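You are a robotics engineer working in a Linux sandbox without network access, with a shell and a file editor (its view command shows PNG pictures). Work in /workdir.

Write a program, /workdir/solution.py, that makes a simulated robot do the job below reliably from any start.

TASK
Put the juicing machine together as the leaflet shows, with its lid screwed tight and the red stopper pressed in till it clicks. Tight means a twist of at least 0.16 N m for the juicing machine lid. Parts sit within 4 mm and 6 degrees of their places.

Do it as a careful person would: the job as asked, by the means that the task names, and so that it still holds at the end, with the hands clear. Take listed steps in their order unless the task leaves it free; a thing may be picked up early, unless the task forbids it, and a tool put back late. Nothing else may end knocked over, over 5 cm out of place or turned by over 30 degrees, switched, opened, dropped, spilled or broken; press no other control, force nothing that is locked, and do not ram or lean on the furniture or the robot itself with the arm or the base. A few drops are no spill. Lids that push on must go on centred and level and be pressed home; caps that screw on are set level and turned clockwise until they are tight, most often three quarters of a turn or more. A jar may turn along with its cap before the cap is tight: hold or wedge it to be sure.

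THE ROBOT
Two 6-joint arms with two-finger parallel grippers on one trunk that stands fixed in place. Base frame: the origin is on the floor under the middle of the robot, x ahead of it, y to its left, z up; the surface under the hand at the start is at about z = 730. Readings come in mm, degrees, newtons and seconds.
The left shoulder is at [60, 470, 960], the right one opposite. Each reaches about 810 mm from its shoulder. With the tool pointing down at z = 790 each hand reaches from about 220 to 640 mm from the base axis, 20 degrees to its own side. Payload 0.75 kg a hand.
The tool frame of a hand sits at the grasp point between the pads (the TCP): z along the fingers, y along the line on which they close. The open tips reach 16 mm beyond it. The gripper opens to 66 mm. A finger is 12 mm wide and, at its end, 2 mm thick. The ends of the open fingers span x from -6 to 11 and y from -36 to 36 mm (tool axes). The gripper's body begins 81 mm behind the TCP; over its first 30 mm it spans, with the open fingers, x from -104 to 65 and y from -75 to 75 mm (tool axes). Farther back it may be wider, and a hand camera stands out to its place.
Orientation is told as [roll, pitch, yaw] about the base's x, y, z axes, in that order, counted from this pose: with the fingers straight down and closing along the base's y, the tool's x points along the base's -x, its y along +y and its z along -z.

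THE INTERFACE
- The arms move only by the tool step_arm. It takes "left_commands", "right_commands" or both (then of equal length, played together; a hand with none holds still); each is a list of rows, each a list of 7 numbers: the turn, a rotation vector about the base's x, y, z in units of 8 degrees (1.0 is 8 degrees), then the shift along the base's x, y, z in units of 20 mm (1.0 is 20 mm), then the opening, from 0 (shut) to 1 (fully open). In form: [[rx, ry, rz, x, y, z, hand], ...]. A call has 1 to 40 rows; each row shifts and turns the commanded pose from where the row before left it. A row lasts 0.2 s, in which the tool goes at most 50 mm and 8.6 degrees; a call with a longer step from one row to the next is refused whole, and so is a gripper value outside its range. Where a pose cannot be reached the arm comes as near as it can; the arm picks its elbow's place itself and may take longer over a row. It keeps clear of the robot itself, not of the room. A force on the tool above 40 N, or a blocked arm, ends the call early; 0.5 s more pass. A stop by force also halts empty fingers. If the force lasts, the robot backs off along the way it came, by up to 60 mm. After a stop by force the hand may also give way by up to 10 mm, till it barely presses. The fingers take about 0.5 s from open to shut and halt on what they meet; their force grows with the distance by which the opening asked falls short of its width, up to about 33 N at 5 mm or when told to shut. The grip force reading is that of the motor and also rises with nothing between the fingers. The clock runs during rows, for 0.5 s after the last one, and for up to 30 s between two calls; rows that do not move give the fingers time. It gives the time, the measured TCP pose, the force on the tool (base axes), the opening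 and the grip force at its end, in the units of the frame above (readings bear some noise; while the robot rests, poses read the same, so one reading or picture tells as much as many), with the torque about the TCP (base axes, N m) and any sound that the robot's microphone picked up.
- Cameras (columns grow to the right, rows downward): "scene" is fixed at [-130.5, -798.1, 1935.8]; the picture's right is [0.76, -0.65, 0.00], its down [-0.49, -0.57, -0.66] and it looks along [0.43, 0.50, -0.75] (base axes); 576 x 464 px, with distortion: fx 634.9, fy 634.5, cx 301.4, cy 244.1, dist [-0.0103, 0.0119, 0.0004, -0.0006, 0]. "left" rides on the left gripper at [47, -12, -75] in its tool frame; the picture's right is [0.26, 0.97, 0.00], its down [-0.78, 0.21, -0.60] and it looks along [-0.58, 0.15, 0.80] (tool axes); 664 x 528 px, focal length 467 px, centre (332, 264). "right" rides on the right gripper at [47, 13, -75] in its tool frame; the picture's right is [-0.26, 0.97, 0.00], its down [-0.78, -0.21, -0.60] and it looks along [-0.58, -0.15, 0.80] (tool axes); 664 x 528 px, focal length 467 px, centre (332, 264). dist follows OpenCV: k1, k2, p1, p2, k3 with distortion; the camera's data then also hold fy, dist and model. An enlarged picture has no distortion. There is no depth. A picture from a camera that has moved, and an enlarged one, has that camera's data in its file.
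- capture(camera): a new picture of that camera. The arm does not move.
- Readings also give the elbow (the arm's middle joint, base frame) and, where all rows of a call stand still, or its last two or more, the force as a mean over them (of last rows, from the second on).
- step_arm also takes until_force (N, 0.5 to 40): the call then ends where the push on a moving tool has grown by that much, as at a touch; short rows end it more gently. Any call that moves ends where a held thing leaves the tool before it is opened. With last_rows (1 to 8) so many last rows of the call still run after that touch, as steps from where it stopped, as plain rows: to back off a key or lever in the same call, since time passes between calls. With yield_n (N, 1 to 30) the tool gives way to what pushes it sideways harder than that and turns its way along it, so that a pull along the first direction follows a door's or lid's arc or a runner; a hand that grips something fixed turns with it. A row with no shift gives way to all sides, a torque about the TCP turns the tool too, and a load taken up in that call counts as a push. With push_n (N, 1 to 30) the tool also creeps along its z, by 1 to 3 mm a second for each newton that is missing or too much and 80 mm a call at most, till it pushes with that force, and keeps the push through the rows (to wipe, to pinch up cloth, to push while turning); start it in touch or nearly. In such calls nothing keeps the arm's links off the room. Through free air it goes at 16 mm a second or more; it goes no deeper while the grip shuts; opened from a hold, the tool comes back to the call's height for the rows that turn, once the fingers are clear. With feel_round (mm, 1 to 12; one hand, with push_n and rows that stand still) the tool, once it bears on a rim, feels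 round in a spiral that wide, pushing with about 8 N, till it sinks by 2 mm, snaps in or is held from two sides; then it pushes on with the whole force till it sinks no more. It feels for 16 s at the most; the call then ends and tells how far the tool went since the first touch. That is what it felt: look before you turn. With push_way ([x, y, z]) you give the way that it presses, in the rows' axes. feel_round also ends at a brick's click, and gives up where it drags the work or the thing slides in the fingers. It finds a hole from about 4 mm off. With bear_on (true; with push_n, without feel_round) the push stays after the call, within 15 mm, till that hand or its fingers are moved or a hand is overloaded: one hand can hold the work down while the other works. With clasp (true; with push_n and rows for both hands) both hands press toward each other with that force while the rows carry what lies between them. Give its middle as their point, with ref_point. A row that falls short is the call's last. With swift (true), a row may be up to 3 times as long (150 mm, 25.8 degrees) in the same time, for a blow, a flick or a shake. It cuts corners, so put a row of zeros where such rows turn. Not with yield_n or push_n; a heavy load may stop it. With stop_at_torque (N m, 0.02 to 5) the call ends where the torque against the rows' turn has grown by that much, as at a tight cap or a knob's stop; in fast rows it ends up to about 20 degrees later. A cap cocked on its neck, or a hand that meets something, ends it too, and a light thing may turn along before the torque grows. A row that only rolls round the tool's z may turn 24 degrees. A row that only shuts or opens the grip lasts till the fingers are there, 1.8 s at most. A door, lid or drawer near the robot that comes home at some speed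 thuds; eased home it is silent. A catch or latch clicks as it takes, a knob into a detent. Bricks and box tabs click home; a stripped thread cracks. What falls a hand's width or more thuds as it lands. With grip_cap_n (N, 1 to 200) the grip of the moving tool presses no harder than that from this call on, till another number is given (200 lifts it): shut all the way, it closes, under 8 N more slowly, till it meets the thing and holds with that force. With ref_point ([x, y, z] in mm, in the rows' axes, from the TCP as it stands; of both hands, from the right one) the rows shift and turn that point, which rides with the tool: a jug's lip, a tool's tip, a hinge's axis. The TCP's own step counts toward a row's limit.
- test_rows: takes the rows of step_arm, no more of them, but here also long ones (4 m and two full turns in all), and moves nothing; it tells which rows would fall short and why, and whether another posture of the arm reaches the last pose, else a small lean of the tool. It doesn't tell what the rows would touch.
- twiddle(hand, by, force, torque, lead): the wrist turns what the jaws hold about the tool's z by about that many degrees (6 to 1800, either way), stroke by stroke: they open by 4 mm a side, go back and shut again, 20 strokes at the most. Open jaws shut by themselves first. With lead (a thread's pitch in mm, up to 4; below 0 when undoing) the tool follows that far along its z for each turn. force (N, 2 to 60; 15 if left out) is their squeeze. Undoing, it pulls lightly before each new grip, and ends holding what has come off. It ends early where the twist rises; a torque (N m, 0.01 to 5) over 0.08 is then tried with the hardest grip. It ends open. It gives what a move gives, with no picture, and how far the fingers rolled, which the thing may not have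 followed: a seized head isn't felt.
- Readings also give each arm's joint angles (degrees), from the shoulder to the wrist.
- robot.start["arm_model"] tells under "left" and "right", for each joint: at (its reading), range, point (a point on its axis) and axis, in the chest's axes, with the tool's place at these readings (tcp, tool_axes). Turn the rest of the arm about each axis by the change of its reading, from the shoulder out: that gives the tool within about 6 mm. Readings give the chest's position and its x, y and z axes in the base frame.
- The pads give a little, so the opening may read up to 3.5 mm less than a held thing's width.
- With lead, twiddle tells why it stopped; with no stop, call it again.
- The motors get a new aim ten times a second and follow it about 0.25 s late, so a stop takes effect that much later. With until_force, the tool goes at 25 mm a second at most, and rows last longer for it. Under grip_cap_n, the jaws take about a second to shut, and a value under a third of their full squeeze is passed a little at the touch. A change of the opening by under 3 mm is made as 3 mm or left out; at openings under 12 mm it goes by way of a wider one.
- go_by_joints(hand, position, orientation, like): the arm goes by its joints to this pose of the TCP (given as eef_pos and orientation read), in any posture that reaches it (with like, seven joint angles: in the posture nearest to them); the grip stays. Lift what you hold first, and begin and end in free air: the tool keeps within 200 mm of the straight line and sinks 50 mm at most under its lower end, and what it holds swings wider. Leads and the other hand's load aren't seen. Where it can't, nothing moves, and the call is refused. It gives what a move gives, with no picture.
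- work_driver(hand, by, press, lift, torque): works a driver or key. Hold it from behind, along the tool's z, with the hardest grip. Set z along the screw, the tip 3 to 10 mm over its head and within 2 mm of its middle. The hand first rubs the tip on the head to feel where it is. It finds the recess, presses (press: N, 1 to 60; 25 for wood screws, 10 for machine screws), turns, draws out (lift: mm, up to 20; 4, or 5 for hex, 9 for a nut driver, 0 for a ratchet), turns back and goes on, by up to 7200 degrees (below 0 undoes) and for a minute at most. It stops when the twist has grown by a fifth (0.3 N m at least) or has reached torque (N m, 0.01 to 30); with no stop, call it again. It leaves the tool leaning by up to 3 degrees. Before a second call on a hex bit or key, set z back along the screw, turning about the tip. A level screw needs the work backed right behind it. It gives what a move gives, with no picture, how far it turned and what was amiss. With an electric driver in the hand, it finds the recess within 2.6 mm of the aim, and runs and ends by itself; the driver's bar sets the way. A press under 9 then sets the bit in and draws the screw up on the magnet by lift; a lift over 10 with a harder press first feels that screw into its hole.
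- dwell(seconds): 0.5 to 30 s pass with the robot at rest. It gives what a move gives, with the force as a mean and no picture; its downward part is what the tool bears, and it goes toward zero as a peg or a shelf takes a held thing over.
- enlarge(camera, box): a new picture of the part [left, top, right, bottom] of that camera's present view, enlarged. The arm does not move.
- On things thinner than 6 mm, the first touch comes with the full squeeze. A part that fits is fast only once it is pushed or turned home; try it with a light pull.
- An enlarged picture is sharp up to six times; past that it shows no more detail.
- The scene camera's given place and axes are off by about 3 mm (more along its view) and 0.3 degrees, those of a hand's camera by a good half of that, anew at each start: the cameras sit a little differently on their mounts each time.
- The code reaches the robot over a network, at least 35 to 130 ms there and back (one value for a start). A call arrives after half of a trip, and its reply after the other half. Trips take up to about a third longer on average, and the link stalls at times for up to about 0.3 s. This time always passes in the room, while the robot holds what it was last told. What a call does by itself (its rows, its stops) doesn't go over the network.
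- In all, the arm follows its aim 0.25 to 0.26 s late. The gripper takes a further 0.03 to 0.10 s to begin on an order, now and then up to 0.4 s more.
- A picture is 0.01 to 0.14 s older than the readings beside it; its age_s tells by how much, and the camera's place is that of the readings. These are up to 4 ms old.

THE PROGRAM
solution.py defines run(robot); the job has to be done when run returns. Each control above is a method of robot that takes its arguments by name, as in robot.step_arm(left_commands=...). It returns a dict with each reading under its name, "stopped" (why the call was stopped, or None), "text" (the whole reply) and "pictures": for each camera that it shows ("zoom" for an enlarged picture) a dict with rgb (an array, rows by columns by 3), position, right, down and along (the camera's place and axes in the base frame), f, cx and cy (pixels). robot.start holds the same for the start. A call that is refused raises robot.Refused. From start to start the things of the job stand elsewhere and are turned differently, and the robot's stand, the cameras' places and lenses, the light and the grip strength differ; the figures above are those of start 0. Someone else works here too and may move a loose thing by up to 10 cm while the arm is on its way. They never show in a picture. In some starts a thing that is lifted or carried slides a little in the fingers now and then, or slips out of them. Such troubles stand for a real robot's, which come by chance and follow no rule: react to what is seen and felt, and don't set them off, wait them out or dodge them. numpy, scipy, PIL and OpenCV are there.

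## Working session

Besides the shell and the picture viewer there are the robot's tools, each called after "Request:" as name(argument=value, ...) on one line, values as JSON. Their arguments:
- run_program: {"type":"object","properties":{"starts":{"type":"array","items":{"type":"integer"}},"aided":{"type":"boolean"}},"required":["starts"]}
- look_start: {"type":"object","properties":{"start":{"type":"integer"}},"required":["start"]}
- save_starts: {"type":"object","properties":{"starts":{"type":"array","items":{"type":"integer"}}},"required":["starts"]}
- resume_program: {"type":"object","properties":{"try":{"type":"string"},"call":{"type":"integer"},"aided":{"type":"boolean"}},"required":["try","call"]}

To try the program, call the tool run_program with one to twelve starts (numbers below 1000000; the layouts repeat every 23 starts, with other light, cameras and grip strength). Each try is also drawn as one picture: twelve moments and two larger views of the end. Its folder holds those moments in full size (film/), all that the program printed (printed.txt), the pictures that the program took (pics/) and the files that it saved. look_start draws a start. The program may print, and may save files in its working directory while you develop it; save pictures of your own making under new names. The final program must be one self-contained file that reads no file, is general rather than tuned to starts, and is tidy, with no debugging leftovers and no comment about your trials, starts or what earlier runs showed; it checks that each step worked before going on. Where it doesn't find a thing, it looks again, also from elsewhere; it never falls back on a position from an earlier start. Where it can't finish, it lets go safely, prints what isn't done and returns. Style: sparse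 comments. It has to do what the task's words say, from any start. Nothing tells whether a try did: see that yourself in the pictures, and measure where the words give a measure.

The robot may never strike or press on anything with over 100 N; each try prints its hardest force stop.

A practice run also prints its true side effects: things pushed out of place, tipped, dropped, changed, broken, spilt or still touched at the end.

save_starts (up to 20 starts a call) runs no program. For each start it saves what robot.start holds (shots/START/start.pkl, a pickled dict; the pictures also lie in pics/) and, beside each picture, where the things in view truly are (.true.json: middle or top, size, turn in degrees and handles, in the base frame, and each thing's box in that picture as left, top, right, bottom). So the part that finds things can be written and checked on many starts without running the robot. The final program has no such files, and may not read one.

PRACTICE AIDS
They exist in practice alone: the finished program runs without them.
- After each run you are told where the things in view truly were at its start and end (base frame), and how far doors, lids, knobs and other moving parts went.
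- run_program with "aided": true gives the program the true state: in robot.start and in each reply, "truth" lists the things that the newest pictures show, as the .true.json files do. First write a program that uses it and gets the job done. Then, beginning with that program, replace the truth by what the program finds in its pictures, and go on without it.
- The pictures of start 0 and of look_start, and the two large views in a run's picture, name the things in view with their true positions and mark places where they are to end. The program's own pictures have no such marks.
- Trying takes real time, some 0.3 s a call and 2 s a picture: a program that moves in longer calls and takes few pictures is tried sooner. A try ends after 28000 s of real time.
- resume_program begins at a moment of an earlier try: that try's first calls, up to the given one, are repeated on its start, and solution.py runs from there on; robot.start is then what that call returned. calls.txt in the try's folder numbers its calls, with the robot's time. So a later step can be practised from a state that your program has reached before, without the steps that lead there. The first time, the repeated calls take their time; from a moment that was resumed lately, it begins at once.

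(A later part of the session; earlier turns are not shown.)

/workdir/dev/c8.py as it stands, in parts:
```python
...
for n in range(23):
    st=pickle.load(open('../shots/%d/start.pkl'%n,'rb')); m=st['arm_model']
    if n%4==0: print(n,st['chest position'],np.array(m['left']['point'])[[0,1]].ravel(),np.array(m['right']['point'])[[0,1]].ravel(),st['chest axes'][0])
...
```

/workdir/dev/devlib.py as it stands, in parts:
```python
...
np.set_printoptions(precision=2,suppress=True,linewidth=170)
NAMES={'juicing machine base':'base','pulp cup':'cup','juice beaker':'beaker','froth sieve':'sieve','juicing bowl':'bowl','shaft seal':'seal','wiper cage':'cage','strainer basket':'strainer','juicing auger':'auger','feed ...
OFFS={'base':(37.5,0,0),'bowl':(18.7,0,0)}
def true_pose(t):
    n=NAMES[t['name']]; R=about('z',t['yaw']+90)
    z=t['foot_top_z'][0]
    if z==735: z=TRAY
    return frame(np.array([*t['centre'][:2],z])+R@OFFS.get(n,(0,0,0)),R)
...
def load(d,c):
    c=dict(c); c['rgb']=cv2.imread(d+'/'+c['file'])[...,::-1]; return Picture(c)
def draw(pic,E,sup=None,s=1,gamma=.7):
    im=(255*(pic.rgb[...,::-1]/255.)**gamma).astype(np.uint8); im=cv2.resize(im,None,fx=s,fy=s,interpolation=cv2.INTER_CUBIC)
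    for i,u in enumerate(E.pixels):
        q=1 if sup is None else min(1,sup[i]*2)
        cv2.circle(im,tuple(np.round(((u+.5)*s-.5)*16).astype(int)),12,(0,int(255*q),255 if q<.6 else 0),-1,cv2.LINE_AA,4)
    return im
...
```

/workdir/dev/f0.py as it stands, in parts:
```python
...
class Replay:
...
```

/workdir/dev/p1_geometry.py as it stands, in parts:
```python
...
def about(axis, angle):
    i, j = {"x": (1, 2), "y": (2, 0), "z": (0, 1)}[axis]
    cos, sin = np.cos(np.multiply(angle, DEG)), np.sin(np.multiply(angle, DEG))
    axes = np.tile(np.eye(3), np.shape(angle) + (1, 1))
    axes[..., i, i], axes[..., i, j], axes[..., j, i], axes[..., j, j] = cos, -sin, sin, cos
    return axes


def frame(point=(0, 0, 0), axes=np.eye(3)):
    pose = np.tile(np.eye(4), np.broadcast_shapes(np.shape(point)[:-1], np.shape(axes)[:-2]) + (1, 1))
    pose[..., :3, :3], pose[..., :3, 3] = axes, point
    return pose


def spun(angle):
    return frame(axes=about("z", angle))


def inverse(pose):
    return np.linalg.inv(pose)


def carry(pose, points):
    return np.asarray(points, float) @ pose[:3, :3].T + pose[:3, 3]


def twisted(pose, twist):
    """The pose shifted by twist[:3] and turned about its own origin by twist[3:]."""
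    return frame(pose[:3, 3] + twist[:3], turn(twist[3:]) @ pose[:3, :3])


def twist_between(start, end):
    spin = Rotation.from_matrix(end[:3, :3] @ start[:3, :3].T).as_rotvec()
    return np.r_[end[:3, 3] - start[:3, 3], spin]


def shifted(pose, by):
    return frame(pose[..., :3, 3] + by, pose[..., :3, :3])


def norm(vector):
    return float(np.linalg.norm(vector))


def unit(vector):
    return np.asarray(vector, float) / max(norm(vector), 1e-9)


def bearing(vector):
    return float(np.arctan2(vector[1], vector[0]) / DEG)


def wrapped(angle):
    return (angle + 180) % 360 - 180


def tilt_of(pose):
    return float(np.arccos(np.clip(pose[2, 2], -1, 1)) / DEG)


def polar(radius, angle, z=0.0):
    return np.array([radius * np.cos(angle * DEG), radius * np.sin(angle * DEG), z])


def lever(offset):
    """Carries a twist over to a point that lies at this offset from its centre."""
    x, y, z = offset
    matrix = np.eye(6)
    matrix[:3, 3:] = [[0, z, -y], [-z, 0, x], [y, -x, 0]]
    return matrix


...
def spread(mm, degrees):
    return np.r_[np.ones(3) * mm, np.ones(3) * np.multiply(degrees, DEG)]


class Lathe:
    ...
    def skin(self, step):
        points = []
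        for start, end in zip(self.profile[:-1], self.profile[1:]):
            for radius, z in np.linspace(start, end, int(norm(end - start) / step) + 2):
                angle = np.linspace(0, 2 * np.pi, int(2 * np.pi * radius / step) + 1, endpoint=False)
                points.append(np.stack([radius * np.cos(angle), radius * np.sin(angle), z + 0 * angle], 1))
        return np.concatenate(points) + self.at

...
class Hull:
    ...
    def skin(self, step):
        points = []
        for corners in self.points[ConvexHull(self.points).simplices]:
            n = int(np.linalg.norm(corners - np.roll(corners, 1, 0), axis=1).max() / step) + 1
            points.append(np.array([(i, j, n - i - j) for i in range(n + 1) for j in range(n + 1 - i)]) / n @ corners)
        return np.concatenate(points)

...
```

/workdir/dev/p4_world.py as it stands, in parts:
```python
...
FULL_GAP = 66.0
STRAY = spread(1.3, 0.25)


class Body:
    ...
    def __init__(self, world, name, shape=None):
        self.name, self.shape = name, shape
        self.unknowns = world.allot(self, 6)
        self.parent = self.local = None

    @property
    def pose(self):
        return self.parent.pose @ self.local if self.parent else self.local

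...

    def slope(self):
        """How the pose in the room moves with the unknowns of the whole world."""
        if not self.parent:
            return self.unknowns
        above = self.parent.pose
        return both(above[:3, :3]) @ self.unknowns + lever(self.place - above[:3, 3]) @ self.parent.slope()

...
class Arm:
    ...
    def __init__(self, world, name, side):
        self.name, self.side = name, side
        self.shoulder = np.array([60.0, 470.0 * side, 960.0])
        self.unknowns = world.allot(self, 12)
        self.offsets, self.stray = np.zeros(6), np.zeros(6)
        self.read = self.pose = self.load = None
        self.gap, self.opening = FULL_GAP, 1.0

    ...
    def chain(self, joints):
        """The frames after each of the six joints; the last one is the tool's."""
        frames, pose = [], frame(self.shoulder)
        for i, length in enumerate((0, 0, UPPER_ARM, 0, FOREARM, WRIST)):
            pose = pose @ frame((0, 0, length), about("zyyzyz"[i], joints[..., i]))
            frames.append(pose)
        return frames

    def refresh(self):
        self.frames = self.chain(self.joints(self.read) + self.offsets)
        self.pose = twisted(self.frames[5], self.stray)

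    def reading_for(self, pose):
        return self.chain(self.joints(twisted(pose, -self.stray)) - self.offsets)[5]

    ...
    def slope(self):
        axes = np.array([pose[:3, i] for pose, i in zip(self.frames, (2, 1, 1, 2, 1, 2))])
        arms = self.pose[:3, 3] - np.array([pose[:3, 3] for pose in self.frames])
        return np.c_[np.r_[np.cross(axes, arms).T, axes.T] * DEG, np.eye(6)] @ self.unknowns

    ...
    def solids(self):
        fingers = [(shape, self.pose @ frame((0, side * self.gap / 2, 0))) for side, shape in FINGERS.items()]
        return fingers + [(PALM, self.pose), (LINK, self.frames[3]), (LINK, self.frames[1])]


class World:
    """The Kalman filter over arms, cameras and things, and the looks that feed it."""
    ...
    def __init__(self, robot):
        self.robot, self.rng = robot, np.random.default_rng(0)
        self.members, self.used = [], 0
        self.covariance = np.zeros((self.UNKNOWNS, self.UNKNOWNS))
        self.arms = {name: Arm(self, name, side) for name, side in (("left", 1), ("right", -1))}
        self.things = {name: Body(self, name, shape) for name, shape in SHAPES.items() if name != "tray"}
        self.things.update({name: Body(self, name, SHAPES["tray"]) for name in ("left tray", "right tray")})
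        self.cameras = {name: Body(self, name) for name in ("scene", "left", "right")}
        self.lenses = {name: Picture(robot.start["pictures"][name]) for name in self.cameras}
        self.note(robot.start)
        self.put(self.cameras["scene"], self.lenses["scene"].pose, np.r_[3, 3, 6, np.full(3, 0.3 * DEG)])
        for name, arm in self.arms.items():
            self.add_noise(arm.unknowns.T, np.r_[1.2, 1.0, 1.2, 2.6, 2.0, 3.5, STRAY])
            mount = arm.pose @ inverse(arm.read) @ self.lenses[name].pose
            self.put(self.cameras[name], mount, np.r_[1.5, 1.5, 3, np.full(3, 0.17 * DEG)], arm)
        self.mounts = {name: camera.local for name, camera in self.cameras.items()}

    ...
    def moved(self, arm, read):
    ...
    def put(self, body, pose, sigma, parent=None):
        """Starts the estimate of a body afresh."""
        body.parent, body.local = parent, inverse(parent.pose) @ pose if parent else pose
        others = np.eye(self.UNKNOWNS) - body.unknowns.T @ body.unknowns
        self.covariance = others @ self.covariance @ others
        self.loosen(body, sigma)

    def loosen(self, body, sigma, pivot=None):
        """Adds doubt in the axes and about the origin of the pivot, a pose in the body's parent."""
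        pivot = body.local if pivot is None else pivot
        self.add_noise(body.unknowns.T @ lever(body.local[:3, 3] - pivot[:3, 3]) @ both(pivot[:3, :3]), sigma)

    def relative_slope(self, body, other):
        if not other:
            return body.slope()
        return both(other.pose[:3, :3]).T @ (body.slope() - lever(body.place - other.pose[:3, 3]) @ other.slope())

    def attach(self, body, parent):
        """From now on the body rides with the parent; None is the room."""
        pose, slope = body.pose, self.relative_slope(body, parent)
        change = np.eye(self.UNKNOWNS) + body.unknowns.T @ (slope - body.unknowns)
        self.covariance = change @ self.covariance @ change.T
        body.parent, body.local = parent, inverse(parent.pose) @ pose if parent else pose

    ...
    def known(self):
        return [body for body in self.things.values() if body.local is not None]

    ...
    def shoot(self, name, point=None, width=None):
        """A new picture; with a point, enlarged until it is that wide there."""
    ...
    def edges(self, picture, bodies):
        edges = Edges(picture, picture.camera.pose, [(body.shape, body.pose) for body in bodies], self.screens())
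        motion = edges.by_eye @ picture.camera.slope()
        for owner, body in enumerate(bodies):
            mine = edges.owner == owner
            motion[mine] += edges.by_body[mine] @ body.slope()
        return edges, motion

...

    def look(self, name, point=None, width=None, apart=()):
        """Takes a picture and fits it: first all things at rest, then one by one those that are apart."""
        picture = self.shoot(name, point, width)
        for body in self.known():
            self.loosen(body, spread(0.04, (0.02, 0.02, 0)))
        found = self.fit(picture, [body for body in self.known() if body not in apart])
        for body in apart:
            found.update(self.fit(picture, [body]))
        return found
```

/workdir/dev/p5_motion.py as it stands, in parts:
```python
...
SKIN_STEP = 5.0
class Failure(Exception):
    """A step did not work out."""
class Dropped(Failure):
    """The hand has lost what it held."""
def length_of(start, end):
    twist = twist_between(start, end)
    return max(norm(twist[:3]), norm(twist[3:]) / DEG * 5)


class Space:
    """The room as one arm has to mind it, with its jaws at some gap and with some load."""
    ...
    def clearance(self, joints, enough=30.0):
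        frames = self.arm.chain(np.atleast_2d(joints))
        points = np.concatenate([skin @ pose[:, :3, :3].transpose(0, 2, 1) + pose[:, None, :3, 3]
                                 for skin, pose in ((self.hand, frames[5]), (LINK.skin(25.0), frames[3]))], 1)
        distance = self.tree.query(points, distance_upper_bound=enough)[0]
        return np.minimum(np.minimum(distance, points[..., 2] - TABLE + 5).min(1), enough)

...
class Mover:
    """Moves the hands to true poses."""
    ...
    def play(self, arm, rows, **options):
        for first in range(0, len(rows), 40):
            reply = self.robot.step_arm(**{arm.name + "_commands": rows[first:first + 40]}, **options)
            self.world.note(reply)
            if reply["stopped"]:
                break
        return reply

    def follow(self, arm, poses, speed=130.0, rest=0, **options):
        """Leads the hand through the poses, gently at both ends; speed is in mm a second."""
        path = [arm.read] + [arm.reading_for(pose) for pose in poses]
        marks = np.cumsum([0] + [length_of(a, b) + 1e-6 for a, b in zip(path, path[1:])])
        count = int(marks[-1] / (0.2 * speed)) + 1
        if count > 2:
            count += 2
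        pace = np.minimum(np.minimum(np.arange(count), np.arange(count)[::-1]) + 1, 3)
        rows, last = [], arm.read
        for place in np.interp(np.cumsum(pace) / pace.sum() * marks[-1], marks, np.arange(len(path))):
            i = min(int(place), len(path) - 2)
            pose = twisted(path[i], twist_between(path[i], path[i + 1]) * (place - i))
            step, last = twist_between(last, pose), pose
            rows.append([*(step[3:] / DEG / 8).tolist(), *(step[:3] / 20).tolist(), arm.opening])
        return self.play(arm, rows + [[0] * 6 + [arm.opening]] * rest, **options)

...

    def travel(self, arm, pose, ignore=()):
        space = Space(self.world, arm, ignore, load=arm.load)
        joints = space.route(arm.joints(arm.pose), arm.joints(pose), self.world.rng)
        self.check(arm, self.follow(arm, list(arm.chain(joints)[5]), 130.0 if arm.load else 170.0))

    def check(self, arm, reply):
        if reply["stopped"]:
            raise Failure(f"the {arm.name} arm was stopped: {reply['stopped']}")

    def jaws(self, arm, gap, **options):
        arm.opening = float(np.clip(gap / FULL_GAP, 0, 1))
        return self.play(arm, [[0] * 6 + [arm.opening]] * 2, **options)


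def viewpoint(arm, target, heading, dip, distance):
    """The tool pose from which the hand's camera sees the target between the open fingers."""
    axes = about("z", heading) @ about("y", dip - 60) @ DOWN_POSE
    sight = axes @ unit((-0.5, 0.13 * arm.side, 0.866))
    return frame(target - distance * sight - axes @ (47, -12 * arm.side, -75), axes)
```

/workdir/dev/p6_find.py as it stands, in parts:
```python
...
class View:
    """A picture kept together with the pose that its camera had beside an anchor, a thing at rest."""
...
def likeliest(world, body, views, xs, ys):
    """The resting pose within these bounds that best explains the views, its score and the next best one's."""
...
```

```bash
cd /workdir; cat runs/014_start0/log.txt; cat > /tmp/p.py <<'E'
import pickle,numpy as np,cv2
W=np.full((6*170,6*170,3),255,np.uint8)
for j,s in enumerate((0,5)):
    D=pickle.load(open('/workdir/runs/014_start%d/d.pkl'%s,'rb'))
    for k in range(3):
        c=np.array([d[1] for d in D if d[0]==k]); q=np.array([d[2] for d in D if d[0]==k]); A=np.array([1,1.3,1.6,2.5,2.5,2.5])
        for i in range(6):
            o=np.array([i*170+85,(j*3+k)*170+85]); p=np.c_[c[:,i],-q[:,i]]/A[i]*65+o
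            cv2.line(W,tuple((o+(-75,75)).tolist()),tuple((o+(75,-75)).tolist()),(200,200,200))
            cv2.polylines(W,[np.int32(p*16)],False,(200,0,0),1,cv2.LINE_AA,4)
            for u in p: cv2.circle(W,tuple(np.int32(u).tolist()),1,(0,0,255),-1)
        lag=c-q; print(s,k,'up',lag[-4:].mean(0).round(2),'down',lag[21:25].mean(0).round(2))
cv2.imwrite('/tmp/a.png',W)
E
python3 /tmp/p.py
```

```text
4 -5 {} [248.1 -62.1 768.2] [249.73 -59.47 765.79] [-0.6 -0.1  2. ] None 137.2 []
8 -4 {} [248.7 -61.2 767.1] [249.73 -59.47 733.79] [-1.6 -5.5 10.5] None 138.2 []
2 0 {} [248.7 -61.2 767.1] [249.73 -59.47 733.79] [-1.5 -5.3 11.1] None 139.2 []
4 5 {} [247.  -66.6 771.7] [249.73 -59.47 753.79] [ 0.1  1.5 -3. ] None 140.5 []
4 5 {} [246.5 -67.6 791.2] [249.73 -59.47 773.79] [-0.3  0.1 -3.4] None 141.9 []
4 -5 {} [248.1 -62.5 784.5] [249.73 -59.47 753.79] [ 0.3 -0.5  1.3] None 143.3 []
10 0 {'push_n': 25} [250.7 -55.4 766.7] [249.73 -59.47 753.79] [ -4.7 -15.2  24.6] None 145.9 []
2 0 {} [250.7 -55.2 766.7] [249.73 -59.47 753.79] [ -5.8 -16.4  24. ] None 146.8 []
2 5 {} [250.  -56.6 767.4] [249.73 -59.47 763.79] [-2.7 -5.2 12.2] None 147.8 []
2 5 {} [248.8 -59.5 767.6] [249.73 -59.47 773.79] [-1.6 -0.9  1.5] None 148.8 []
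0 0 up [-0.33  0.4   0.43  1.25 -0.46 -0.56] down [-0.56 -1.04 -0.26  0.99 -0.5  -0.78]
0 1 up [ 0.38  0.36 -0.49 -0.43  0.67  0.54] down [ 0.13 -1.44 -0.62 -0.9   0.12  0.41]
0 2 up [ 0.35  1.31 -0.29 -0.24  0.04  0.67] down [ 0.27  0.11 -0.84 -0.97 -0.33  0.98]
5 0 up [-0.25  0.27  0.35  1.11 -0.03 -0.51] down [-0.45 -1.5  -0.16  0.66 -0.57 -0.79]
5 1 up [ 0.43  0.38 -0.4  -0.53  0.21  0.69] down [ 0.05 -1.45 -0.67 -0.91 -0.2   0.39]
5 2 up [ 0.33  1.49 -0.39 -0.62 -0.08  0.73] down [ 0.19  0.14 -0.77 -1.1  -0.71  1.04]
```

View /tmp/a.png

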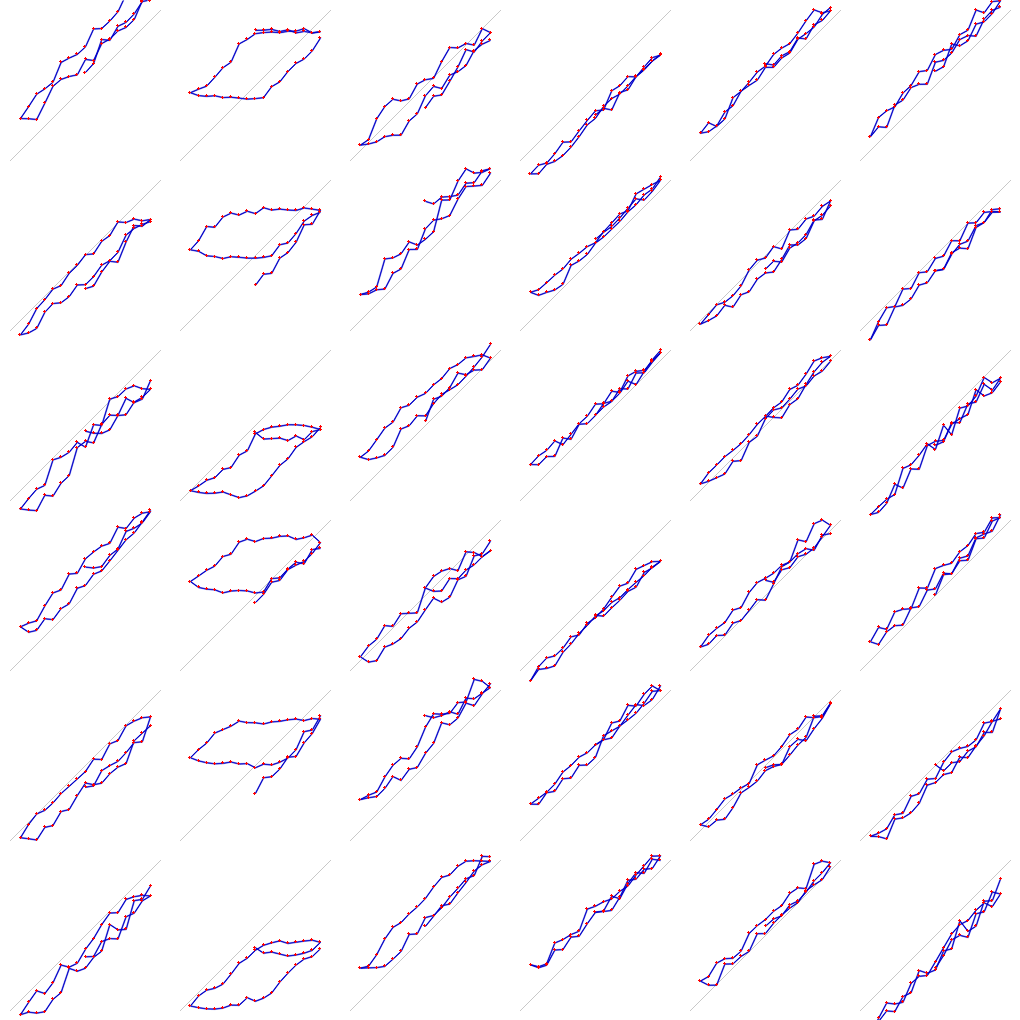

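```bash
cd /workdir/dev; cat > /tmp/p.py <<'E'
import sys; sys.path.insert(0,'/workdir/dev')
from f0 import *
w=World(Replay('../runs/011_start0'))
for s in (0,5):
    D=pickle.load(open('/workdir/runs/014_start%d/d.pkl'%s,'rb'))
    for k,(a,T) in enumerate(((w.arms['left'],frame((340,60,1000),about('z',-50)@about('y',-10)@DOWN_POSE)),(w.arms['right'],frame((340,-10,940),about('z',50)@about('y',-10)@DOWN_POSE)),(w.arms['right'],frame((300,-300,830),about('z',20)@DOWN_POSE)))):
        a.read=T; a.refresh(); J=(a.slope()@a.unknowns.T)[:3,:6]/DEG/1000
        lag=np.array([d[1]-d[2] for d in D if d[0]==k])[2:]*DEG; tau=-np.array([d[4] for d in D if d[0]==k])[2:]@J
        print(s,k,[ '%.0f(%.2f)'%(np.polyfit(lag[:,i],tau[:,i],1)[0],np.corrcoef(lag[:,i],tau[:,i])[0,1]) for i in range(5)],tau.max(0),tau.min(0))
    print(np.array([d[3] for d in D[:12]])[:,[0,1,3,4,5,6]].T)
E
python3 /tmp/p.py
```

```text
0 0 ['-9(-0.10)', '33(0.76)', '21(0.22)', '-6(-0.19)', '35(0.33)'] [0.51 0.82 1.22 0.19 0.81 0.  ] [-0.58 -0.82 -1.02 -0.23 -0.66  0.  ]
0 1 ['-1(-0.01)', '28(0.70)', '50(0.38)', '-4(-0.16)', '-7(-0.09)'] [0.53 0.82 1.03 0.19 0.81 0.  ] [-0.47 -1.43 -0.85 -0.16 -0.55  0.  ]
0 2 ['-1(-0.01)', '36(0.83)', '49(0.59)', '1(0.03)', '24(0.56)'] [0.41 0.48 0.89 0.19 0.46 0.  ] [-0.32 -0.7  -0.68 -0.15 -0.22  0.  ]
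[[55.9 55.7 55.4 55.4 55.2 55.2 55.  54.8 54.8 54.7 54.7 54.7]
 [22.1 22.1 22.1 22.1 22.  22.  22.  22.  22.  22.  22.  22. ]
 [72.7 72.9 73.  73.3 73.8 74.1 74.1 74.3 74.6 74.6 74.4 74.3]
 [ 0.  -0.2 -0.2 -0.8 -0.9 -1.5 -1.6 -2.  -2.3 -2.2 -1.8 -1.5]
 [76.8 76.7 77.  77.2 77.7 77.7 78.2 78.4 78.7 78.7 78.7 78.4]
 [ 5.6  5.5  4.7  4.6  4.5  3.9  3.7  3.5  3.   2.9  3.4  3.4]]
5 0 ['39(0.37)', '39(0.81)', '53(0.44)', '5(0.16)', '30(0.45)'] [0.73 1.1  1.3  0.29 1.03 0.  ] [-0.57 -1.35 -0.94 -0.22 -0.63  0.  ]
5 1 ['30(0.34)', '35(0.77)', '86(0.53)', '2(0.08)', '24(0.27)'] [0.48 1.1  1.48 0.17 0.9  0.  ] [-0.57 -1.04 -1.05 -0.19 -0.69  0.  ]
5 2 ['4(0.08)', '41(0.83)', '69(0.71)', '4(0.30)', '18(0.45)'] [0.27 0.55 0.97 0.12 0.41 0.  ] [-0.28 -0.88 -1.08 -0.13 -0.48  0.  ]
[[55.7 55.7 55.7 55.5 55.4 55.1 55.1 55.  54.8 54.8 54.9 55. ]
 [20.7 20.9 21.2 21.2 21.4 21.6 21.6 21.8 22.  22.1 22.1 22.1]
 [73.6 73.5 73.5 73.8 73.8 73.9 74.1 74.3 74.3 74.3 74.3 74.3]
 [-0.3 -0.3 -0.7 -0.9 -1.2 -1.4 -2.  -2.2 -2.4 -2.4 -2.2 -2.1]
 [76.4 76.3 76.8 76.9 77.3 77.5 77.7 78.1 78.7 78.7 78.6 78. ]
 [ 6.2  5.4  5.4  4.9  4.8  4.1  4.   3.4  3.3  3.3  3.8  3.9]]
```

```bash
cd /workdir/dev
python3 - <<'E'
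s=open('p4_world.py').read()
s=s.replace("""        self.parent = self.local = None

    @property
    def pose""","""        self.parent = self.local = None
        self.vague = False

    @property
    def pose""")
s=s.replace("""        self.offsets, self.stray = np.zeros(6), np.zeros(6)
""","""        self.offsets, self.stray, self.lag = np.zeros((3, 6))
""")
s=s.replace("""    def slope(self):
        axes = np.array([pose[:3, i] for pose, i in zip(self.frames, (2, 1, 1, 2, 1, 2))])
        arms = self.pose[:3, 3] - np.array([pose[:3, 3] for pose in self.frames])
        return np.c_[np.r_[np.cross(axes, arms).T, axes.T] * DEG, np.eye(6)] @ self.unknowns
""","""    def jacobian(self):
        axes = np.array([pose[:3, i] for pose, i in zip(self.frames, (2, 1, 1, 2, 1, 2))])
        arms = self.place - np.array([pose[:3, 3] for pose in self.frames])
        return np.r_[np.cross(axes, arms).T, axes.T] * DEG

    def slope(self):
        return np.c_[self.jacobian(), np.eye(6)] @ self.unknowns
""")
s=s.replace("""        self.pose = twisted(self.frames[5], self.stray)
""","""        self.pose = twisted(self.frames[5], self.stray)
        self.place = self.pose[:3, 3]
""")
s=s.replace("lever(body.place - other.pose[:3, 3])","lever(body.place - other.place)")
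s=s.replace("""        body.parent, body.local = parent, inverse(parent.pose) @ pose if parent else pose
        others = np.eye(self.UNKNOWNS) - body.unknowns.T @ body.unknowns
        self.covariance = others @ self.covariance @ others
        self.loosen(body, sigma)

    def loosen(self, body, sigma, pivot=None):
        \"\"\"Adds doubt in the axes and about the origin of the pivot, a pose in the body's parent.\"\"\"
        pivot = body.local if pivot is None else pivot
""","""        body.parent, body.local = parent, inverse(parent.pose) @ pose if parent else pose
        others = np.eye(self.UNKNOWNS) - body.unknowns.T @ body.unknowns
        self.covariance = others @ self.covariance @ others
        self.loosen(body, sigma)

    def loosen(self, body, sigma, pivot=None):
        \"\"\"Adds doubt in the axes and about the origin of the pivot, a pose in the body's parent.\"\"\"
        pivot = body.local if pivot is None else pivot
        body.vague = body.vague or max(sigma[:3]) >= 1
""")
i=s.index("    def look(")
s=s[:i]+'''    def look(self, name, point=None, width=None):
        """Takes a picture and fits it: first all well-known things together, then the vague ones singly."""
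        self.picture = self.shoot(name, point, width)
        for body in self.known():
            self.loosen(body, spread(0.04, (0.02, 0.02, 0)))
        vague = sorted((body for body in self.known() if body.vague), key=lambda body: -body.shape.size)
        found = self.fit(self.picture, [body for body in self.known() if not body.vague])
        for body in vague:
            found.update(self.fit(self.picture, [body]))
            body.vague = found.get(body, 0) < SEEN
        return found
'''
s=s.replace("STRAY = spread(1.3, 0.25)\n","STRAY = spread(1.3, 0.25)\nSEEN = 0.25\n")
open('p4_world.py','w').write(s)

s=open('p5_motion.py').read()
i=s.index("    def follow("); j=s.index("    def travel(")
s=s[:i]+'''    def drive(self, arm, path, rest=1, **options):
        """Goes through these joint readings, commanding each joint ahead by what its friction holds back."""
        now, lag, rows = arm.joints(arm.read), arm.lag, []
        last = arm.chain(now + lag)[5]
        for joints in path:
            wrist = arm.chain(joints)[4][:2, 3] - arm.shoulder[:2]
            band = np.array([0.1, 0.3 + 0.001 * norm(wrist), 0.22, 0.18, 0.18, 0.1])
            lag, now = np.clip(lag + 6 * (joints - now), -band, band), joints
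            pose = arm.chain(now + lag)[5]
            step, last = twist_between(last, pose), pose
            rows.append([*(step[3:] / DEG / 8).tolist(), *(step[:3] / 20).tolist(), arm.opening])
        reply = self.play(arm, rows + [[0] * 6 + [arm.opening]] * rest, **options)
        arm.lag = np.clip(lag + now - arm.joints(arm.read), -band, band)
        return reply

    def follow(self, arm, poses, speed, **options):
        """Leads the hand through the poses, gently at both ends; speed is in mm a second."""
        path = [arm.read] + [arm.reading_for(pose) for pose in poses]
        marks = np.cumsum([0] + [length_of(a, b) + 1e-6 for a, b in zip(path, path[1:])])
        count = int(marks[-1] / (0.2 * speed)) + 1
        if count > 2:
            count += 2
        pace = np.minimum(np.minimum(np.arange(count), np.arange(count)[::-1]) + 1, 3)
        joints = []
        for place in np.interp(np.cumsum(pace) / pace.sum() * marks[-1], marks, np.arange(len(path))):
            i = min(int(place), len(path) - 2)
            joints.append(arm.joints(twisted(path[i], twist_between(path[i], path[i + 1]) * (place - i))))
        return self.drive(arm, joints, **options)

    def straight(self, arm, pose, speed=80.0, **options):
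        count = int(length_of(arm.pose, pose) / 25) + 1
        twist = twist_between(arm.pose, pose)
        return self.follow(arm, [twisted(arm.pose, twist * (i + 1) / count) for i in range(count)], speed, **options)

    def nudge(self, arm, pose, point, rows=1):
        """A short move that gets one point right, and spares the large joints small steps as they stick."""
        weigh = lever(point - arm.place) / spread(0.2, 0.7)[:, None]
        rates, miss = weigh @ arm.jacobian(), weigh @ twist_between(arm.pose, pose)
        moving = np.abs(np.linalg.solve(rates, miss)) >= (0.12, 0.45, 0, 0, 0, 0)
        change = np.linalg.lstsq(rates * moving, miss, rcond=1e-6)[0]
        return self.drive(arm, [arm.joints(arm.read) + change * (i + 1) / rows for i in range(rows)])

    def reach(self, arm, pose, within=1.0, point=None, speed=80.0):
        """Goes straight to the pose, and corrects what the soft joints leave over."""
        local = np.zeros(3) if point is None else carry(inverse(arm.pose), point)
        if length_of(arm.pose, pose) > 15:
            self.check(arm, self.straight(arm, pose, speed))
        for _ in range(4):
            turn_left = norm(twist_between(arm.pose, pose)[3:]) / DEG
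            if norm(carry(pose, local) - carry(arm.pose, local)) < within and turn_left < 0.8 + within / 2:
                break
            self.check(arm, self.nudge(arm, pose, carry(arm.pose, local)))

    def ease(self, arm):
        """Gives way until the hand no longer presses."""
        for _ in range(6):
            if norm(arm.force) < 6:
                break
            self.play(arm, [[0, 0, 0, *(unit(arm.force) * min(norm(arm.force) / 3, 6) / 20).tolist(), arm.opening]])

'''+s[j:]
open('p5_motion.py','w').write(s)
E
cat > p7_job.py <<'E'
# ---------------------------------------------------------------- the job

class Grip:
    """Where the finger tips take a part: at this radius and height, across something this wide."""

    def __init__(self, radius, height, width, gap, skews=(0, 12, 24), lean=0.0):
        self.width, self.gap = width, gap
        self.back = about("y", lean) @ UP
        self.skews = np.array(sorted({*skews, *(-skew for skew in skews)}) * 2)
        flips = np.repeat((0, 180), len(self.skews) // 2)
        axes = about("y", lean) @ np.array([[0, 1, 0], [1, 0, 0], [0, 0, -1]]) @ about("z", flips) @ about("y", self.skews)
        self.poses = frame((radius, 0, height) - 11 * axes[:, :, 2], axes)


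GRIPS = {"base": Grip(67.2, 151, 5, 26, (0, 15, 25, 35, 45)),
         "beaker": Grip(40.6, 82, 3, 24, lean=3.9), "cup": Grip(40.6, 82, 3, 24, lean=3.9),
         "sieve": Grip(40.7, 27, 10.5, 28), "bowl": Grip(62.6, 69, 3, 24, lean=1.5),
         "seal": Grip(0, 16, 38, 52, (0, 8, 16)), "cage": Grip(55.4, 59, 5, 22), "strainer": Grip(54, 72.5, 10.5, 26),
         "auger": Grip(0, 68, 21.4, 40, (0, 12, 24, 36)), "lid": Grip(0, 64, 54, 66, (0, 12, 24, 36)),
         "hopper": Grip(46, 35, 2.5, 20, (0, 12), lean=42), "pusher": Grip(0, 74, 31, 50, (24, 36, 48, 60)),
         "stopper": Grip(0, 24, 21.8, 42, (45, 60, 75, 90))}
SIDES = {"left": ("lid", "bowl", "hopper", "auger", "pusher"),
         "right": ("sieve", "cage", "strainer", "cup", "beaker", "seal", "stopper")}
WORK_PLACE = np.array([340.0, 10.0])


class Job:
    def __init__(self, robot):
        self.world = World(robot)
        self.mover = Mover(self.world)
        self.things, self.arms = self.world.things, self.world.arms
        self.base = self.things["base"]

    def other(self, arm):
        return next(other for other in self.arms.values() if other is not arm)

    # ---- looking

    def view_from(self, arm, target, heading, dip, distance):
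        self.mover.travel(arm, viewpoint(arm, np.array(target, float), heading, dip, distance))
        return self.world.look(arm.name)

    def watch(self, arm, height):
        """Sets the arm aside, where its camera sees the machine at this height."""
        target = self.base.place + UP * height
        pose = viewpoint(arm, target, bearing(target - arm.shoulder), 32, 340)
        if length_of(arm.pose, pose) > 25:
            if arm.opening < 1:
                self.mover.jaws(arm, FULL_GAP)
            self.mover.travel(arm, pose)

    def survey(self):
        world = self.world
        for arm in self.arms.values():
            self.mover.travel(arm, viewpoint(arm, np.array([520, 0, 745]), -45 * arm.side, 42, 520))
        tiles = [View(world, world.shoot("scene", np.array([470, y, 760]), 480), world.cameras["scene"])
                 for y in (330, 0, -330)]
        for name, xs, ys in (("base", (450, 660), (-110, 140)), ("left tray", (450, 600), (220, 490)),
                             ("right tray", (450, 600), (-440, -180))):
            body = self.things[name]
            world.put(body, likeliest(world, body, tiles, xs, ys)[0], np.r_[15, 15, 0.3, 0.002, 0.002, 2 * DEG])
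            for tile in tiles:
                world.fit(tile.picture, [body])
            body.vague = False
        for arm in self.arms.values():
            world.look(arm.name)
        for arm in self.arms.values():
            views = tiles[:2] if arm.name == "left" else tiles[1:]
            for x, y, heading, dip in ((520, 230, -45, 65), (520, 330, 0, 72), (300, 300, -25, 82)):
                if self.view_from(arm, (x, y * arm.side, 745), heading * arm.side, dip, 410):
                    views.append(View(world, world.picture, self.things[arm.name + " tray"]))
            for name in SIDES[arm.name]:
                body = self.things[name]
                pose, score, _ = likeliest(world, body, views, (200, 730), sorted((30 * arm.side, 620 * arm.side)))
                self.assume(body, pose)

    def assume(self, body, pose):
        """The body rests at about this pose."""
        self.world.put(body, pose, np.zeros(6))
        self.world.loosen(body, np.r_[4, 4, 0.3, 0.002, 0.002, 3 * DEG], frame(pose[:3, 3]))
        if body.name == "stopper":
            self.world.loosen(body, spread(1, 5))

    def inspect(self, arm, body):
        """Looks at a loose part from near by, and finds it again if it has been moved."""
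        middle = carry(body.pose, body.shape.middle)
        found = self.view_from(arm, middle, bearing(middle - arm.shoulder), 60, 230 + body.shape.size)
        if found.get(body, 0) < SEEN or body.name == "stopper":
            view = View(self.world, self.world.picture, self.things[arm.name + " tray"])
            pose, score, _ = likeliest(self.world, body, [view], middle[0] + (-130, 130), middle[1] + (-130, 130)) \
                if False else likeliest(self.world, body, [view], (middle[0] - 130, middle[0] + 130), (middle[1] - 130, middle[1] + 130))
            self.assume(body, pose)
            if self.world.look(arm.name).get(body, 0) < SEEN:
                raise Failure(f"cannot see the {body.name}")

    # ---- planning

    def rate(self, space, poses, raised):
        """The cost of working at these tool poses and above them."""
        slack = np.minimum(space.arm.slack(poses), space.arm.slack(raised))
        cost = np.where(slack > 2, (np.maximum(14 - slack, 0) / 5) ** 2, np.inf)
        fit = np.isfinite(cost)
        if fit.any():
            clear = np.minimum(*(space.clearance(space.arm.joints(p[fit]), 16) for p in (poses, raised)))
            cost[fit] += np.where(clear > 1.5, ((16 - clear) / 5) ** 2, np.inf)
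        return cost

    def choose(self, arm, body, seat, rise):
        """The best way to hold the part, and how it is turned about its axis at its seat."""
        grip = GRIPS[body.name]
        space = Space(self.world, arm, [body], grip.gap)
        turns = spun(np.arange(0, 360, 15))[:, None]
        if body.name == "stopper":
            turns = turns @ spun(bearing(body.pose[2, :3]) + 90)
        holds = turns @ grip.poses
        backs = (turns[..., :3, :3] @ grip.back)
        taking, putting = body.pose @ holds, seat @ holds
        take = self.rate(space, taking, shifted(taking, 50 * (UP if body.name == "stopper" else backs @ body.pose[:3, :3].T)))
        put = self.rate(space, putting, shifted(putting, UP * rise))
        if body.name == "stopper":
            take[np.abs(taking[..., 2, 1]) > 0.1] = np.inf
        total = take[:, None] + put[None] + (grip.skews / 30) ** 2 * (body.name != "stopper")
        if body.name in KEYED:
            total[~np.eye(len(turns), dtype=bool)] = np.inf
        i, j, k = np.unravel_index(total.argmin(), total.shape)
        if not np.isfinite(total.min()):
            raise Failure(f"no way to hold the {body.name}")
        return holds[i, k], putting[j, k], total.min()

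    # ---- handling

    def approach(self, arm, body, hold, back):
        """Brings the open fingers round the part, looking twice on the way."""
        grip = GRIPS[body.name]
        top = max(body.shape.height - hold[2, 3], -5) + 16 if body.name not in ("stopper", "base") else 20
        self.mover.travel(arm, shifted(body.pose @ hold, back * (top + 40)))
        self.world.loosen(body, np.r_[1, 1, 0, 0, 0, 0], frame(body.place))
        if self.world.look(arm.name).get(body, 0) < SEEN:
            raise Failure(f"the {body.name} is not where it was")
        self.mover.jaws(arm, grip.gap)
        self.mover.reach(arm, shifted(body.pose @ hold, back * (top + 6)), 2.0)
        self.world.look(arm.name)
        self.world.look("scene", carry(body.pose, body.shape.middle), 260)
        self.mover.reach(arm, body.pose @ hold, 1.2, speed=50)

    def pull_base(self):
        """Draws the base nearer by its collar, since the hands cannot point down where it stands."""
        world, mover, base, grip = self.world, self.mover, self.base, GRIPS["base"]
        arm = min(self.arms.values(), key=lambda arm: norm(arm.shoulder - base.place))
        self.watch(self.other(arm), 100)
        world.look(self.other(arm).name)
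        holds = spun(180) @ grip.poses
        space = Space(world, arm, [base], grip.gap)
        cost = (grip.skews / 20) ** 2
        for pose in (base.pose, frame(np.r_[WORK_PLACE[0], base.place[1:]], base.pose[:3, :3])):
            cost = cost + self.rate(space, pose @ holds, shifted(pose @ holds, UP * 40))
        hold = holds[cost.argmin()]
        self.approach(arm, base, hold, UP)
        mover.jaws(arm, 0)
        for _ in range(20):
            left = base.place[0] - WORK_PLACE[0]
            if left < 5:
                break
            step = self.next_pull(min(left, 25))
            before = arm.place
            turn_by = twist_between(arm.pose, base.pose @ hold)[3:] / DEG / 8 / 3
            mover.play(arm, [[*turn_by.tolist(), *(step / 60).tolist(), 0]] * 3 + [[0] * 7])
            base.local = trailing(base.pose, (arm.place - before) * (1, 1, 0))
            world.loosen(base, np.r_[3, 3, 0, 0, 0, 2 * DEG])
            world.look("scene", base.place + UP * 60, 400)
            self.watch(self.other(arm), 100) if length_of(self.other(arm).pose, self.other(arm).pose) else None
            world.look(self.other(arm).name)
        mover.ease(arm)
        mover.jaws(arm, grip.gap)
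        mover.straight(arm, shifted(arm.pose, UP * 50))
        world.loosen(base, np.r_[2, 2, 0, 0, 0, 1 * DEG])

    def next_pull(self, length):
        """The step of the collar that leads toward the work place and keeps the plate clear of everything."""
        others = np.concatenate([carry(body.pose, body.shape.skin(SKIN_STEP))
                                 for body in self.world.known() if body is not self.base])
        tree, rim = cKDTree(others[:, :2]), self.base.shape.solids[0].skin(10.0)
        best = []
        for slant in np.arange(-0.5, 0.51, 0.1):
            pose, nearest = self.base.pose, 99
            while pose[0, 3] > WORK_PLACE[0] + 2:
                pose = trailing(pose, np.array([-1, slant, 0]) * min(pose[0, 3] - WORK_PLACE[0], 15))
                nearest = min(nearest, tree.query(carry(pose, rim)[:, :2], distance_upper_bound=25)[0].min())
            heading = bearing(pose[:3, 0])
            best.append(((max(20 - nearest, 0) / 3) ** 2 + ((pose[1, 3] - WORK_PLACE[1]) / 30) ** 2 + (heading / 10) ** 2, slant))
        return np.array([-1, min(best)[1], 0]) * length

    def pick(self, arm, body, hold):
        world, mover, grip = self.world, self.mover, GRIPS[body.name]
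        back = UP if not grip.back[0] else body.pose[:3, :3] @ about("z", bearing(hold[:3, 3])) @ grip.back
        self.approach(arm, body, hold, back)
        mover.jaws(arm, 0)
        world.attach(body, arm)
        arm.load = body
        world.loosen(body, spread(1.5, 3), frame((0, 0, 11)))
        mover.straight(arm, shifted(arm.pose, UP * 35), 50)
        self.check_hold(arm, body, False)

    def check_hold(self, arm, body, watched):
        middle = carry(body.pose, body.shape.middle)
        width = 2 * body.shape.size + 110
        names = [arm.name, "scene"] + [self.other(arm).name] * watched
        support = [self.world.look(name, middle if name != arm.name else None, width).get(body, 0) for name in names]
        if max(support) < SEEN:
            raise Dropped(f"lost sight of the {body.name}")

    def seat_of(self, name):
        """The pose in which a part belongs, and the height above it from which it goes in."""
        things = self.things
        if name in ("beaker", "cup"):
            return self.base.pose @ frame(polar(RING_RADIUS, JUICE_SIDE if name == "beaker" else PULP_SIDE, PLATE_TOP)), 5
        below, height, entry = SEATS[name]
        if name == "stopper":
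            return things[below].pose @ frame(polar(SPOUT_RADIUS, JUICE_SIDE, height)), entry
        return things[below].pose @ frame((0, 0, height)), entry

    def goal(self, body, planned, height):
        """The tool pose, near the planned one, that holds the part this high above its seat."""
        seat = self.seat_of(body.name)[0] @ frame((0, 0, height))
        if body.name not in KEYED:
            axes = seat[:3, :3].T @ planned[:3, :3] @ body.local[:3, :3]
            seat = seat @ spun(np.arctan2(axes[1, 0] - axes[0, 1], axes[0, 0] + axes[1, 1]) / DEG)
        return seat @ inverse(body.local)

    def offset(self, body):
        """How far the part is from its seat: sideways, in height and in tilt."""
        pose = inverse(self.seat_of(body.name)[0]) @ body.pose
        return norm(pose[:2, 3]), pose[2, 3], tilt_of(pose)

    def lower(self, arm, body, planned):
        world, mover = self.world, self.mover
        entry = self.seat_of(body.name)[1]
        mover.travel(arm, self.goal(body, planned, entry + 28))
        world.loosen(body, spread(1.5, 3), frame((0, 0, 11)))
        self.check_hold(arm, body, True)
        for height in [entry + 5] + NARROWS.get(body.name, []):
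            mover.reach(arm, self.goal(body, planned, height), 1.0, body.place, 40)
            world.loosen(body, spread(0.5, 1), frame((0, 0, 11)))
            self.check_hold(arm, body, True)
            mover.reach(arm, self.goal(body, planned, height - 2), 0.7, body.place, 40)
        stop = RELEASE.get(body.name, -3)
        if self.offset(body)[1] - stop > 14:
            mover.straight(arm, self.goal(body, planned, stop + 8), 30)
        mover.nudge(arm, self.goal(body, planned, stop), body.place, 3)
        world.loosen(body, spread(1, 2), frame((0, 0, 11)))
        self.check_hold(arm, body, True)

    def release(self, arm, body):
        world, mover, grip = self.world, self.mover, GRIPS[body.name]
        back = UP if not grip.back[0] else -arm.pose[:3, 2]
        world.attach(body, self.base)
        arm.load = None
        mover.jaws(arm, grip.gap)
        if body.name in RELEASE:
            world.put(body, self.seat_of(body.name)[0], np.zeros(6), self.base)
        world.loosen(body, spread(2, 2))
        mover.straight(arm, shifted(arm.pose, back * 30), 50)
        mover.straight(arm, shifted(arm.pose, UP * 30))
        mover.jaws(arm, FULL_GAP)
        self.check_hold(arm, body, True)

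    def install(self, name):
        body = self.things[name]
        arm = self.arms["left" if name in SIDES["left"] else "right"]
        seat, entry = self.seat_of(name)
        self.inspect(arm, body)
        self.watch(self.other(arm), max(seat[2, 3] - TABLE + entry + 20, 110))
        hold, planned, _ = self.choose(arm, body, seat @ frame((0, 0, max(RELEASE.get(name, 0), 0))), entry + 28 - RELEASE.get(name, 0))
        self.pick(arm, body, hold)
        self.lower(arm, body, planned)
        self.release(arm, body)


SEATS = {"sieve": ("beaker", 68.5, 14), "bowl": ("base", DECK, 45), "seal": ("base", DECK, 85), "cage": ("bowl", 5, 80),
         "strainer": ("bowl", 5, 80), "auger": ("base", DECK + 5, 80), "lid": ("bowl", 76, 12),
         "hopper": ("lid", 67, 14), "pusher": ("hopper", -34, 78), "stopper": ("bowl", 10, 14)}
NARROWS = {"bowl": [20], "seal": [50, 20], "auger": [45]}
RELEASE = {"cage": 27, "strainer": 14}
ORDER = ("beaker", "cup", "sieve", "bowl", "seal", "cage", "strainer", "auger", "lid", "hopper", "pusher", "stopper")


def trailing(pose, step):
    """The base after its collar has been drawn by this step; it follows like a trailer."""
    collar = frame((-67, 0, 0))
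    swing = -(pose[:3, 1] @ step) / 200 / DEG
    return shifted(pose @ collar @ spun(swing), step) @ inverse(collar)
E
cat > harness.py <<'E'
"""dev only: wraps the robot, logs calls, truth and pictures"""
import sys; sys.path.insert(0,'/workdir/dev')
import devlib,traceback,json
from devlib import *
class Spy:
    def __init__(s,robot):
        s.robot=robot; s.start=robot.start; s.Refused=robot.Refused; s.calls=[]; s.truth={}; s.t=0; s.take(robot.start); s.last={}; s.n0=0
    def take(s,r):
        s.fresh={NAMES[t['name']]:t for t in r.get('truth',[]) if t['name'] in NAMES}; s.truth.update(s.fresh); s.t=r.get('time',s.t)
    def __getattr__(s,k):
        def f(**a):
            r=getattr(s.robot,k)(**a); s.take(r)
            if 'left_eef_pos' in r: s.last={q:v for q,v in r.items() if q not in('pictures','truth')}
            s.calls.append((k,a,{q:v for q,v in r.items() if q not in('pictures','truth','arm_model')}))
            s.pics=r.get('pictures')
            extra=[l for l in r['text'].split('\n') if not l.startswith(('left','right','chest','time'))] if k not in('capture','enlarge') else []
            if r.get('stopped') or extra: P('   !!',k,r.get('stopped'),extra)
            return r
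        return f
LOG=None; SPY=None
def P(*a): print('%4.0f #%d'%(SPY.t,SPY.n0+len(SPY.calls)),*a,file=LOG,flush=True)
def wrap(cls,name,before=None,after=None):
    if not hasattr(cls,name): return
    f=getattr(cls,name)
    def g(s,*a,**k):
        if before: before(s,*a,**k)
        r=f(s,*a,**k)
        if after: after(s,r,*a,**k)
        return r
    setattr(cls,name,g)
def true_off(n):
    T=SPY.truth
    if n not in T or 'base' not in T: return ''
    t=T[n]; B=true_pose(T['base']); c=carry(inverse(B),t['centre'])
    return 'true%s in base %s z %s tilt %s yaw %.0f'%('' if n in SPY.fresh else '(old)',c[:2].round(1),np.array(t['foot_top_z'])-730,t['tilt'],wrapped(t['yaw']-T['base']['yaw']))
def instrument():
    def look_after(w,found,name,*a,**k):
        P('    look',name,' '.join('%s%s%.0f'%(b.name[:5].replace(' ',''),'?' if b.vague else ':',100*v) for b,v in found.items()) or 'NONE')
        if SAVE:
            pic=w.picture; e,_=w.edges(pic,w.known()); cv2.imwrite('o%04d.jpg'%(SPY.n0+len(SPY.calls)),draw(pic,e) if len(e.points) else pic.rgb[...,::-1])
    wrap(World,'look',after=look_after)
    def reach_after(m,r,arm,pose,within=1,point=None,*a,**k):
        t=twist_between(arm.pose,pose); P('   reach',arm.name,t[:3].round(1),(t[3:]/DEG).round(1))
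    wrap(Mover,'reach',after=reach_after)
    wrap(Mover,'jaws',after=lambda m,r,arm,gap,**k:P('   jaws',gap,'->',arm.gap,r[arm.name+'_grasp_force']))
    def hold_after(j,r,arm,body,*a,**k):
        p=inverse(j.base.pose)@body.pose
        s='in base %s'%carry(p,body.shape.middle)[:2].round(1)+' z %.1f'%p[2,3]
        try: s+=' off %.1f z %.1f tilt %.1f'%j.offset(body)
        except Exception: pass
        P('  held' if arm.load else '  free',body.name,s,'F',arm.force,'|',true_off(body.name))
    wrap(Job,'check_hold',after=hold_after)
    wrap(Job,'choose',after=lambda j,r,arm,body,*a,**k:P(' choose',body.name,'cost %.1f'%r[2],'z at pick',(body.pose@r[0])[:3,2],'put',r[1][:3,2],r[1][:3,3].round()))
    wrap(Job,'next_pull',after=lambda j,r,*a:P('  pull',r,'base',j.base.place.round(1),'%.1f'%bearing(j.base.pose[:,0]),'true',true_pose(SPY.truth['base'])[:2,3].round() if 'base' in SPY.truth else '',SPY.truth.get('base',{}).get('yaw',-90)+90,[a.force for a in j.arms.values()]))
    for n in ('survey','pull_base','install','inspect','approach','pick','lower','release','watch'):
        wrap(Job,n,before=lambda j,*a,n=n,**k:P(('' if n in('survey','pull_base','install') else ' ')+n.upper(),*[getattr(x,'name',x) for x in a if not isinstance(x,np.ndarray)]))
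def checkpoint(job,tag):
    w=job.world; keep=w.robot,job.mover.robot,w.lenses,getattr(w,'picture',None); w.robot=job.mover.robot=w.picture=None
    pickle.dump((SPY.n0+len(SPY.calls),job),open('ck_%s.pkl'%tag,'wb')); w.robot,job.mover.robot,w.lenses,w.picture=keep
    P('CHECKPOINT',tag)
SAVE=True
def begin(robot,resume=None):
    global LOG,SPY
    LOG=open('log.txt','w'); SPY=Spy(robot); instrument()
    if 'pictures' in robot.start and robot.start['time']==0: return Job(SPY)
    SPY.n0,job=pickle.load(open(resume,'rb')); job.world.robot=job.mover.robot=SPY
    for n,b in job.things.items(): b.shape=SHAPES['tray' if 'tray' in n else n]
    return job
def finish():
    pickle.dump(SPY.calls,open('calls.pkl','wb')); P('cpu %.0f'%time.process_time())
def guarded(f):
    try: f()
    except Exception: P(traceback.format_exc()); print(traceback.format_exc().split('\n')[-2])
    finish()
E
cat > ../solution.py <<'E'
import sys; sys.path.insert(0,'/workdir/dev')
from harness import *
def run(robot):
    job=begin(robot)
    def go():
        job.survey(); checkpoint(job,'pull')
        job.pull_base()
        for n in ORDER[:4]:
            checkpoint(job,n); job.install(n)
        checkpoint(job,ORDER[4])
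    guarded(go)
E
python3 -c "import harness"
```

```text
(no output)
```

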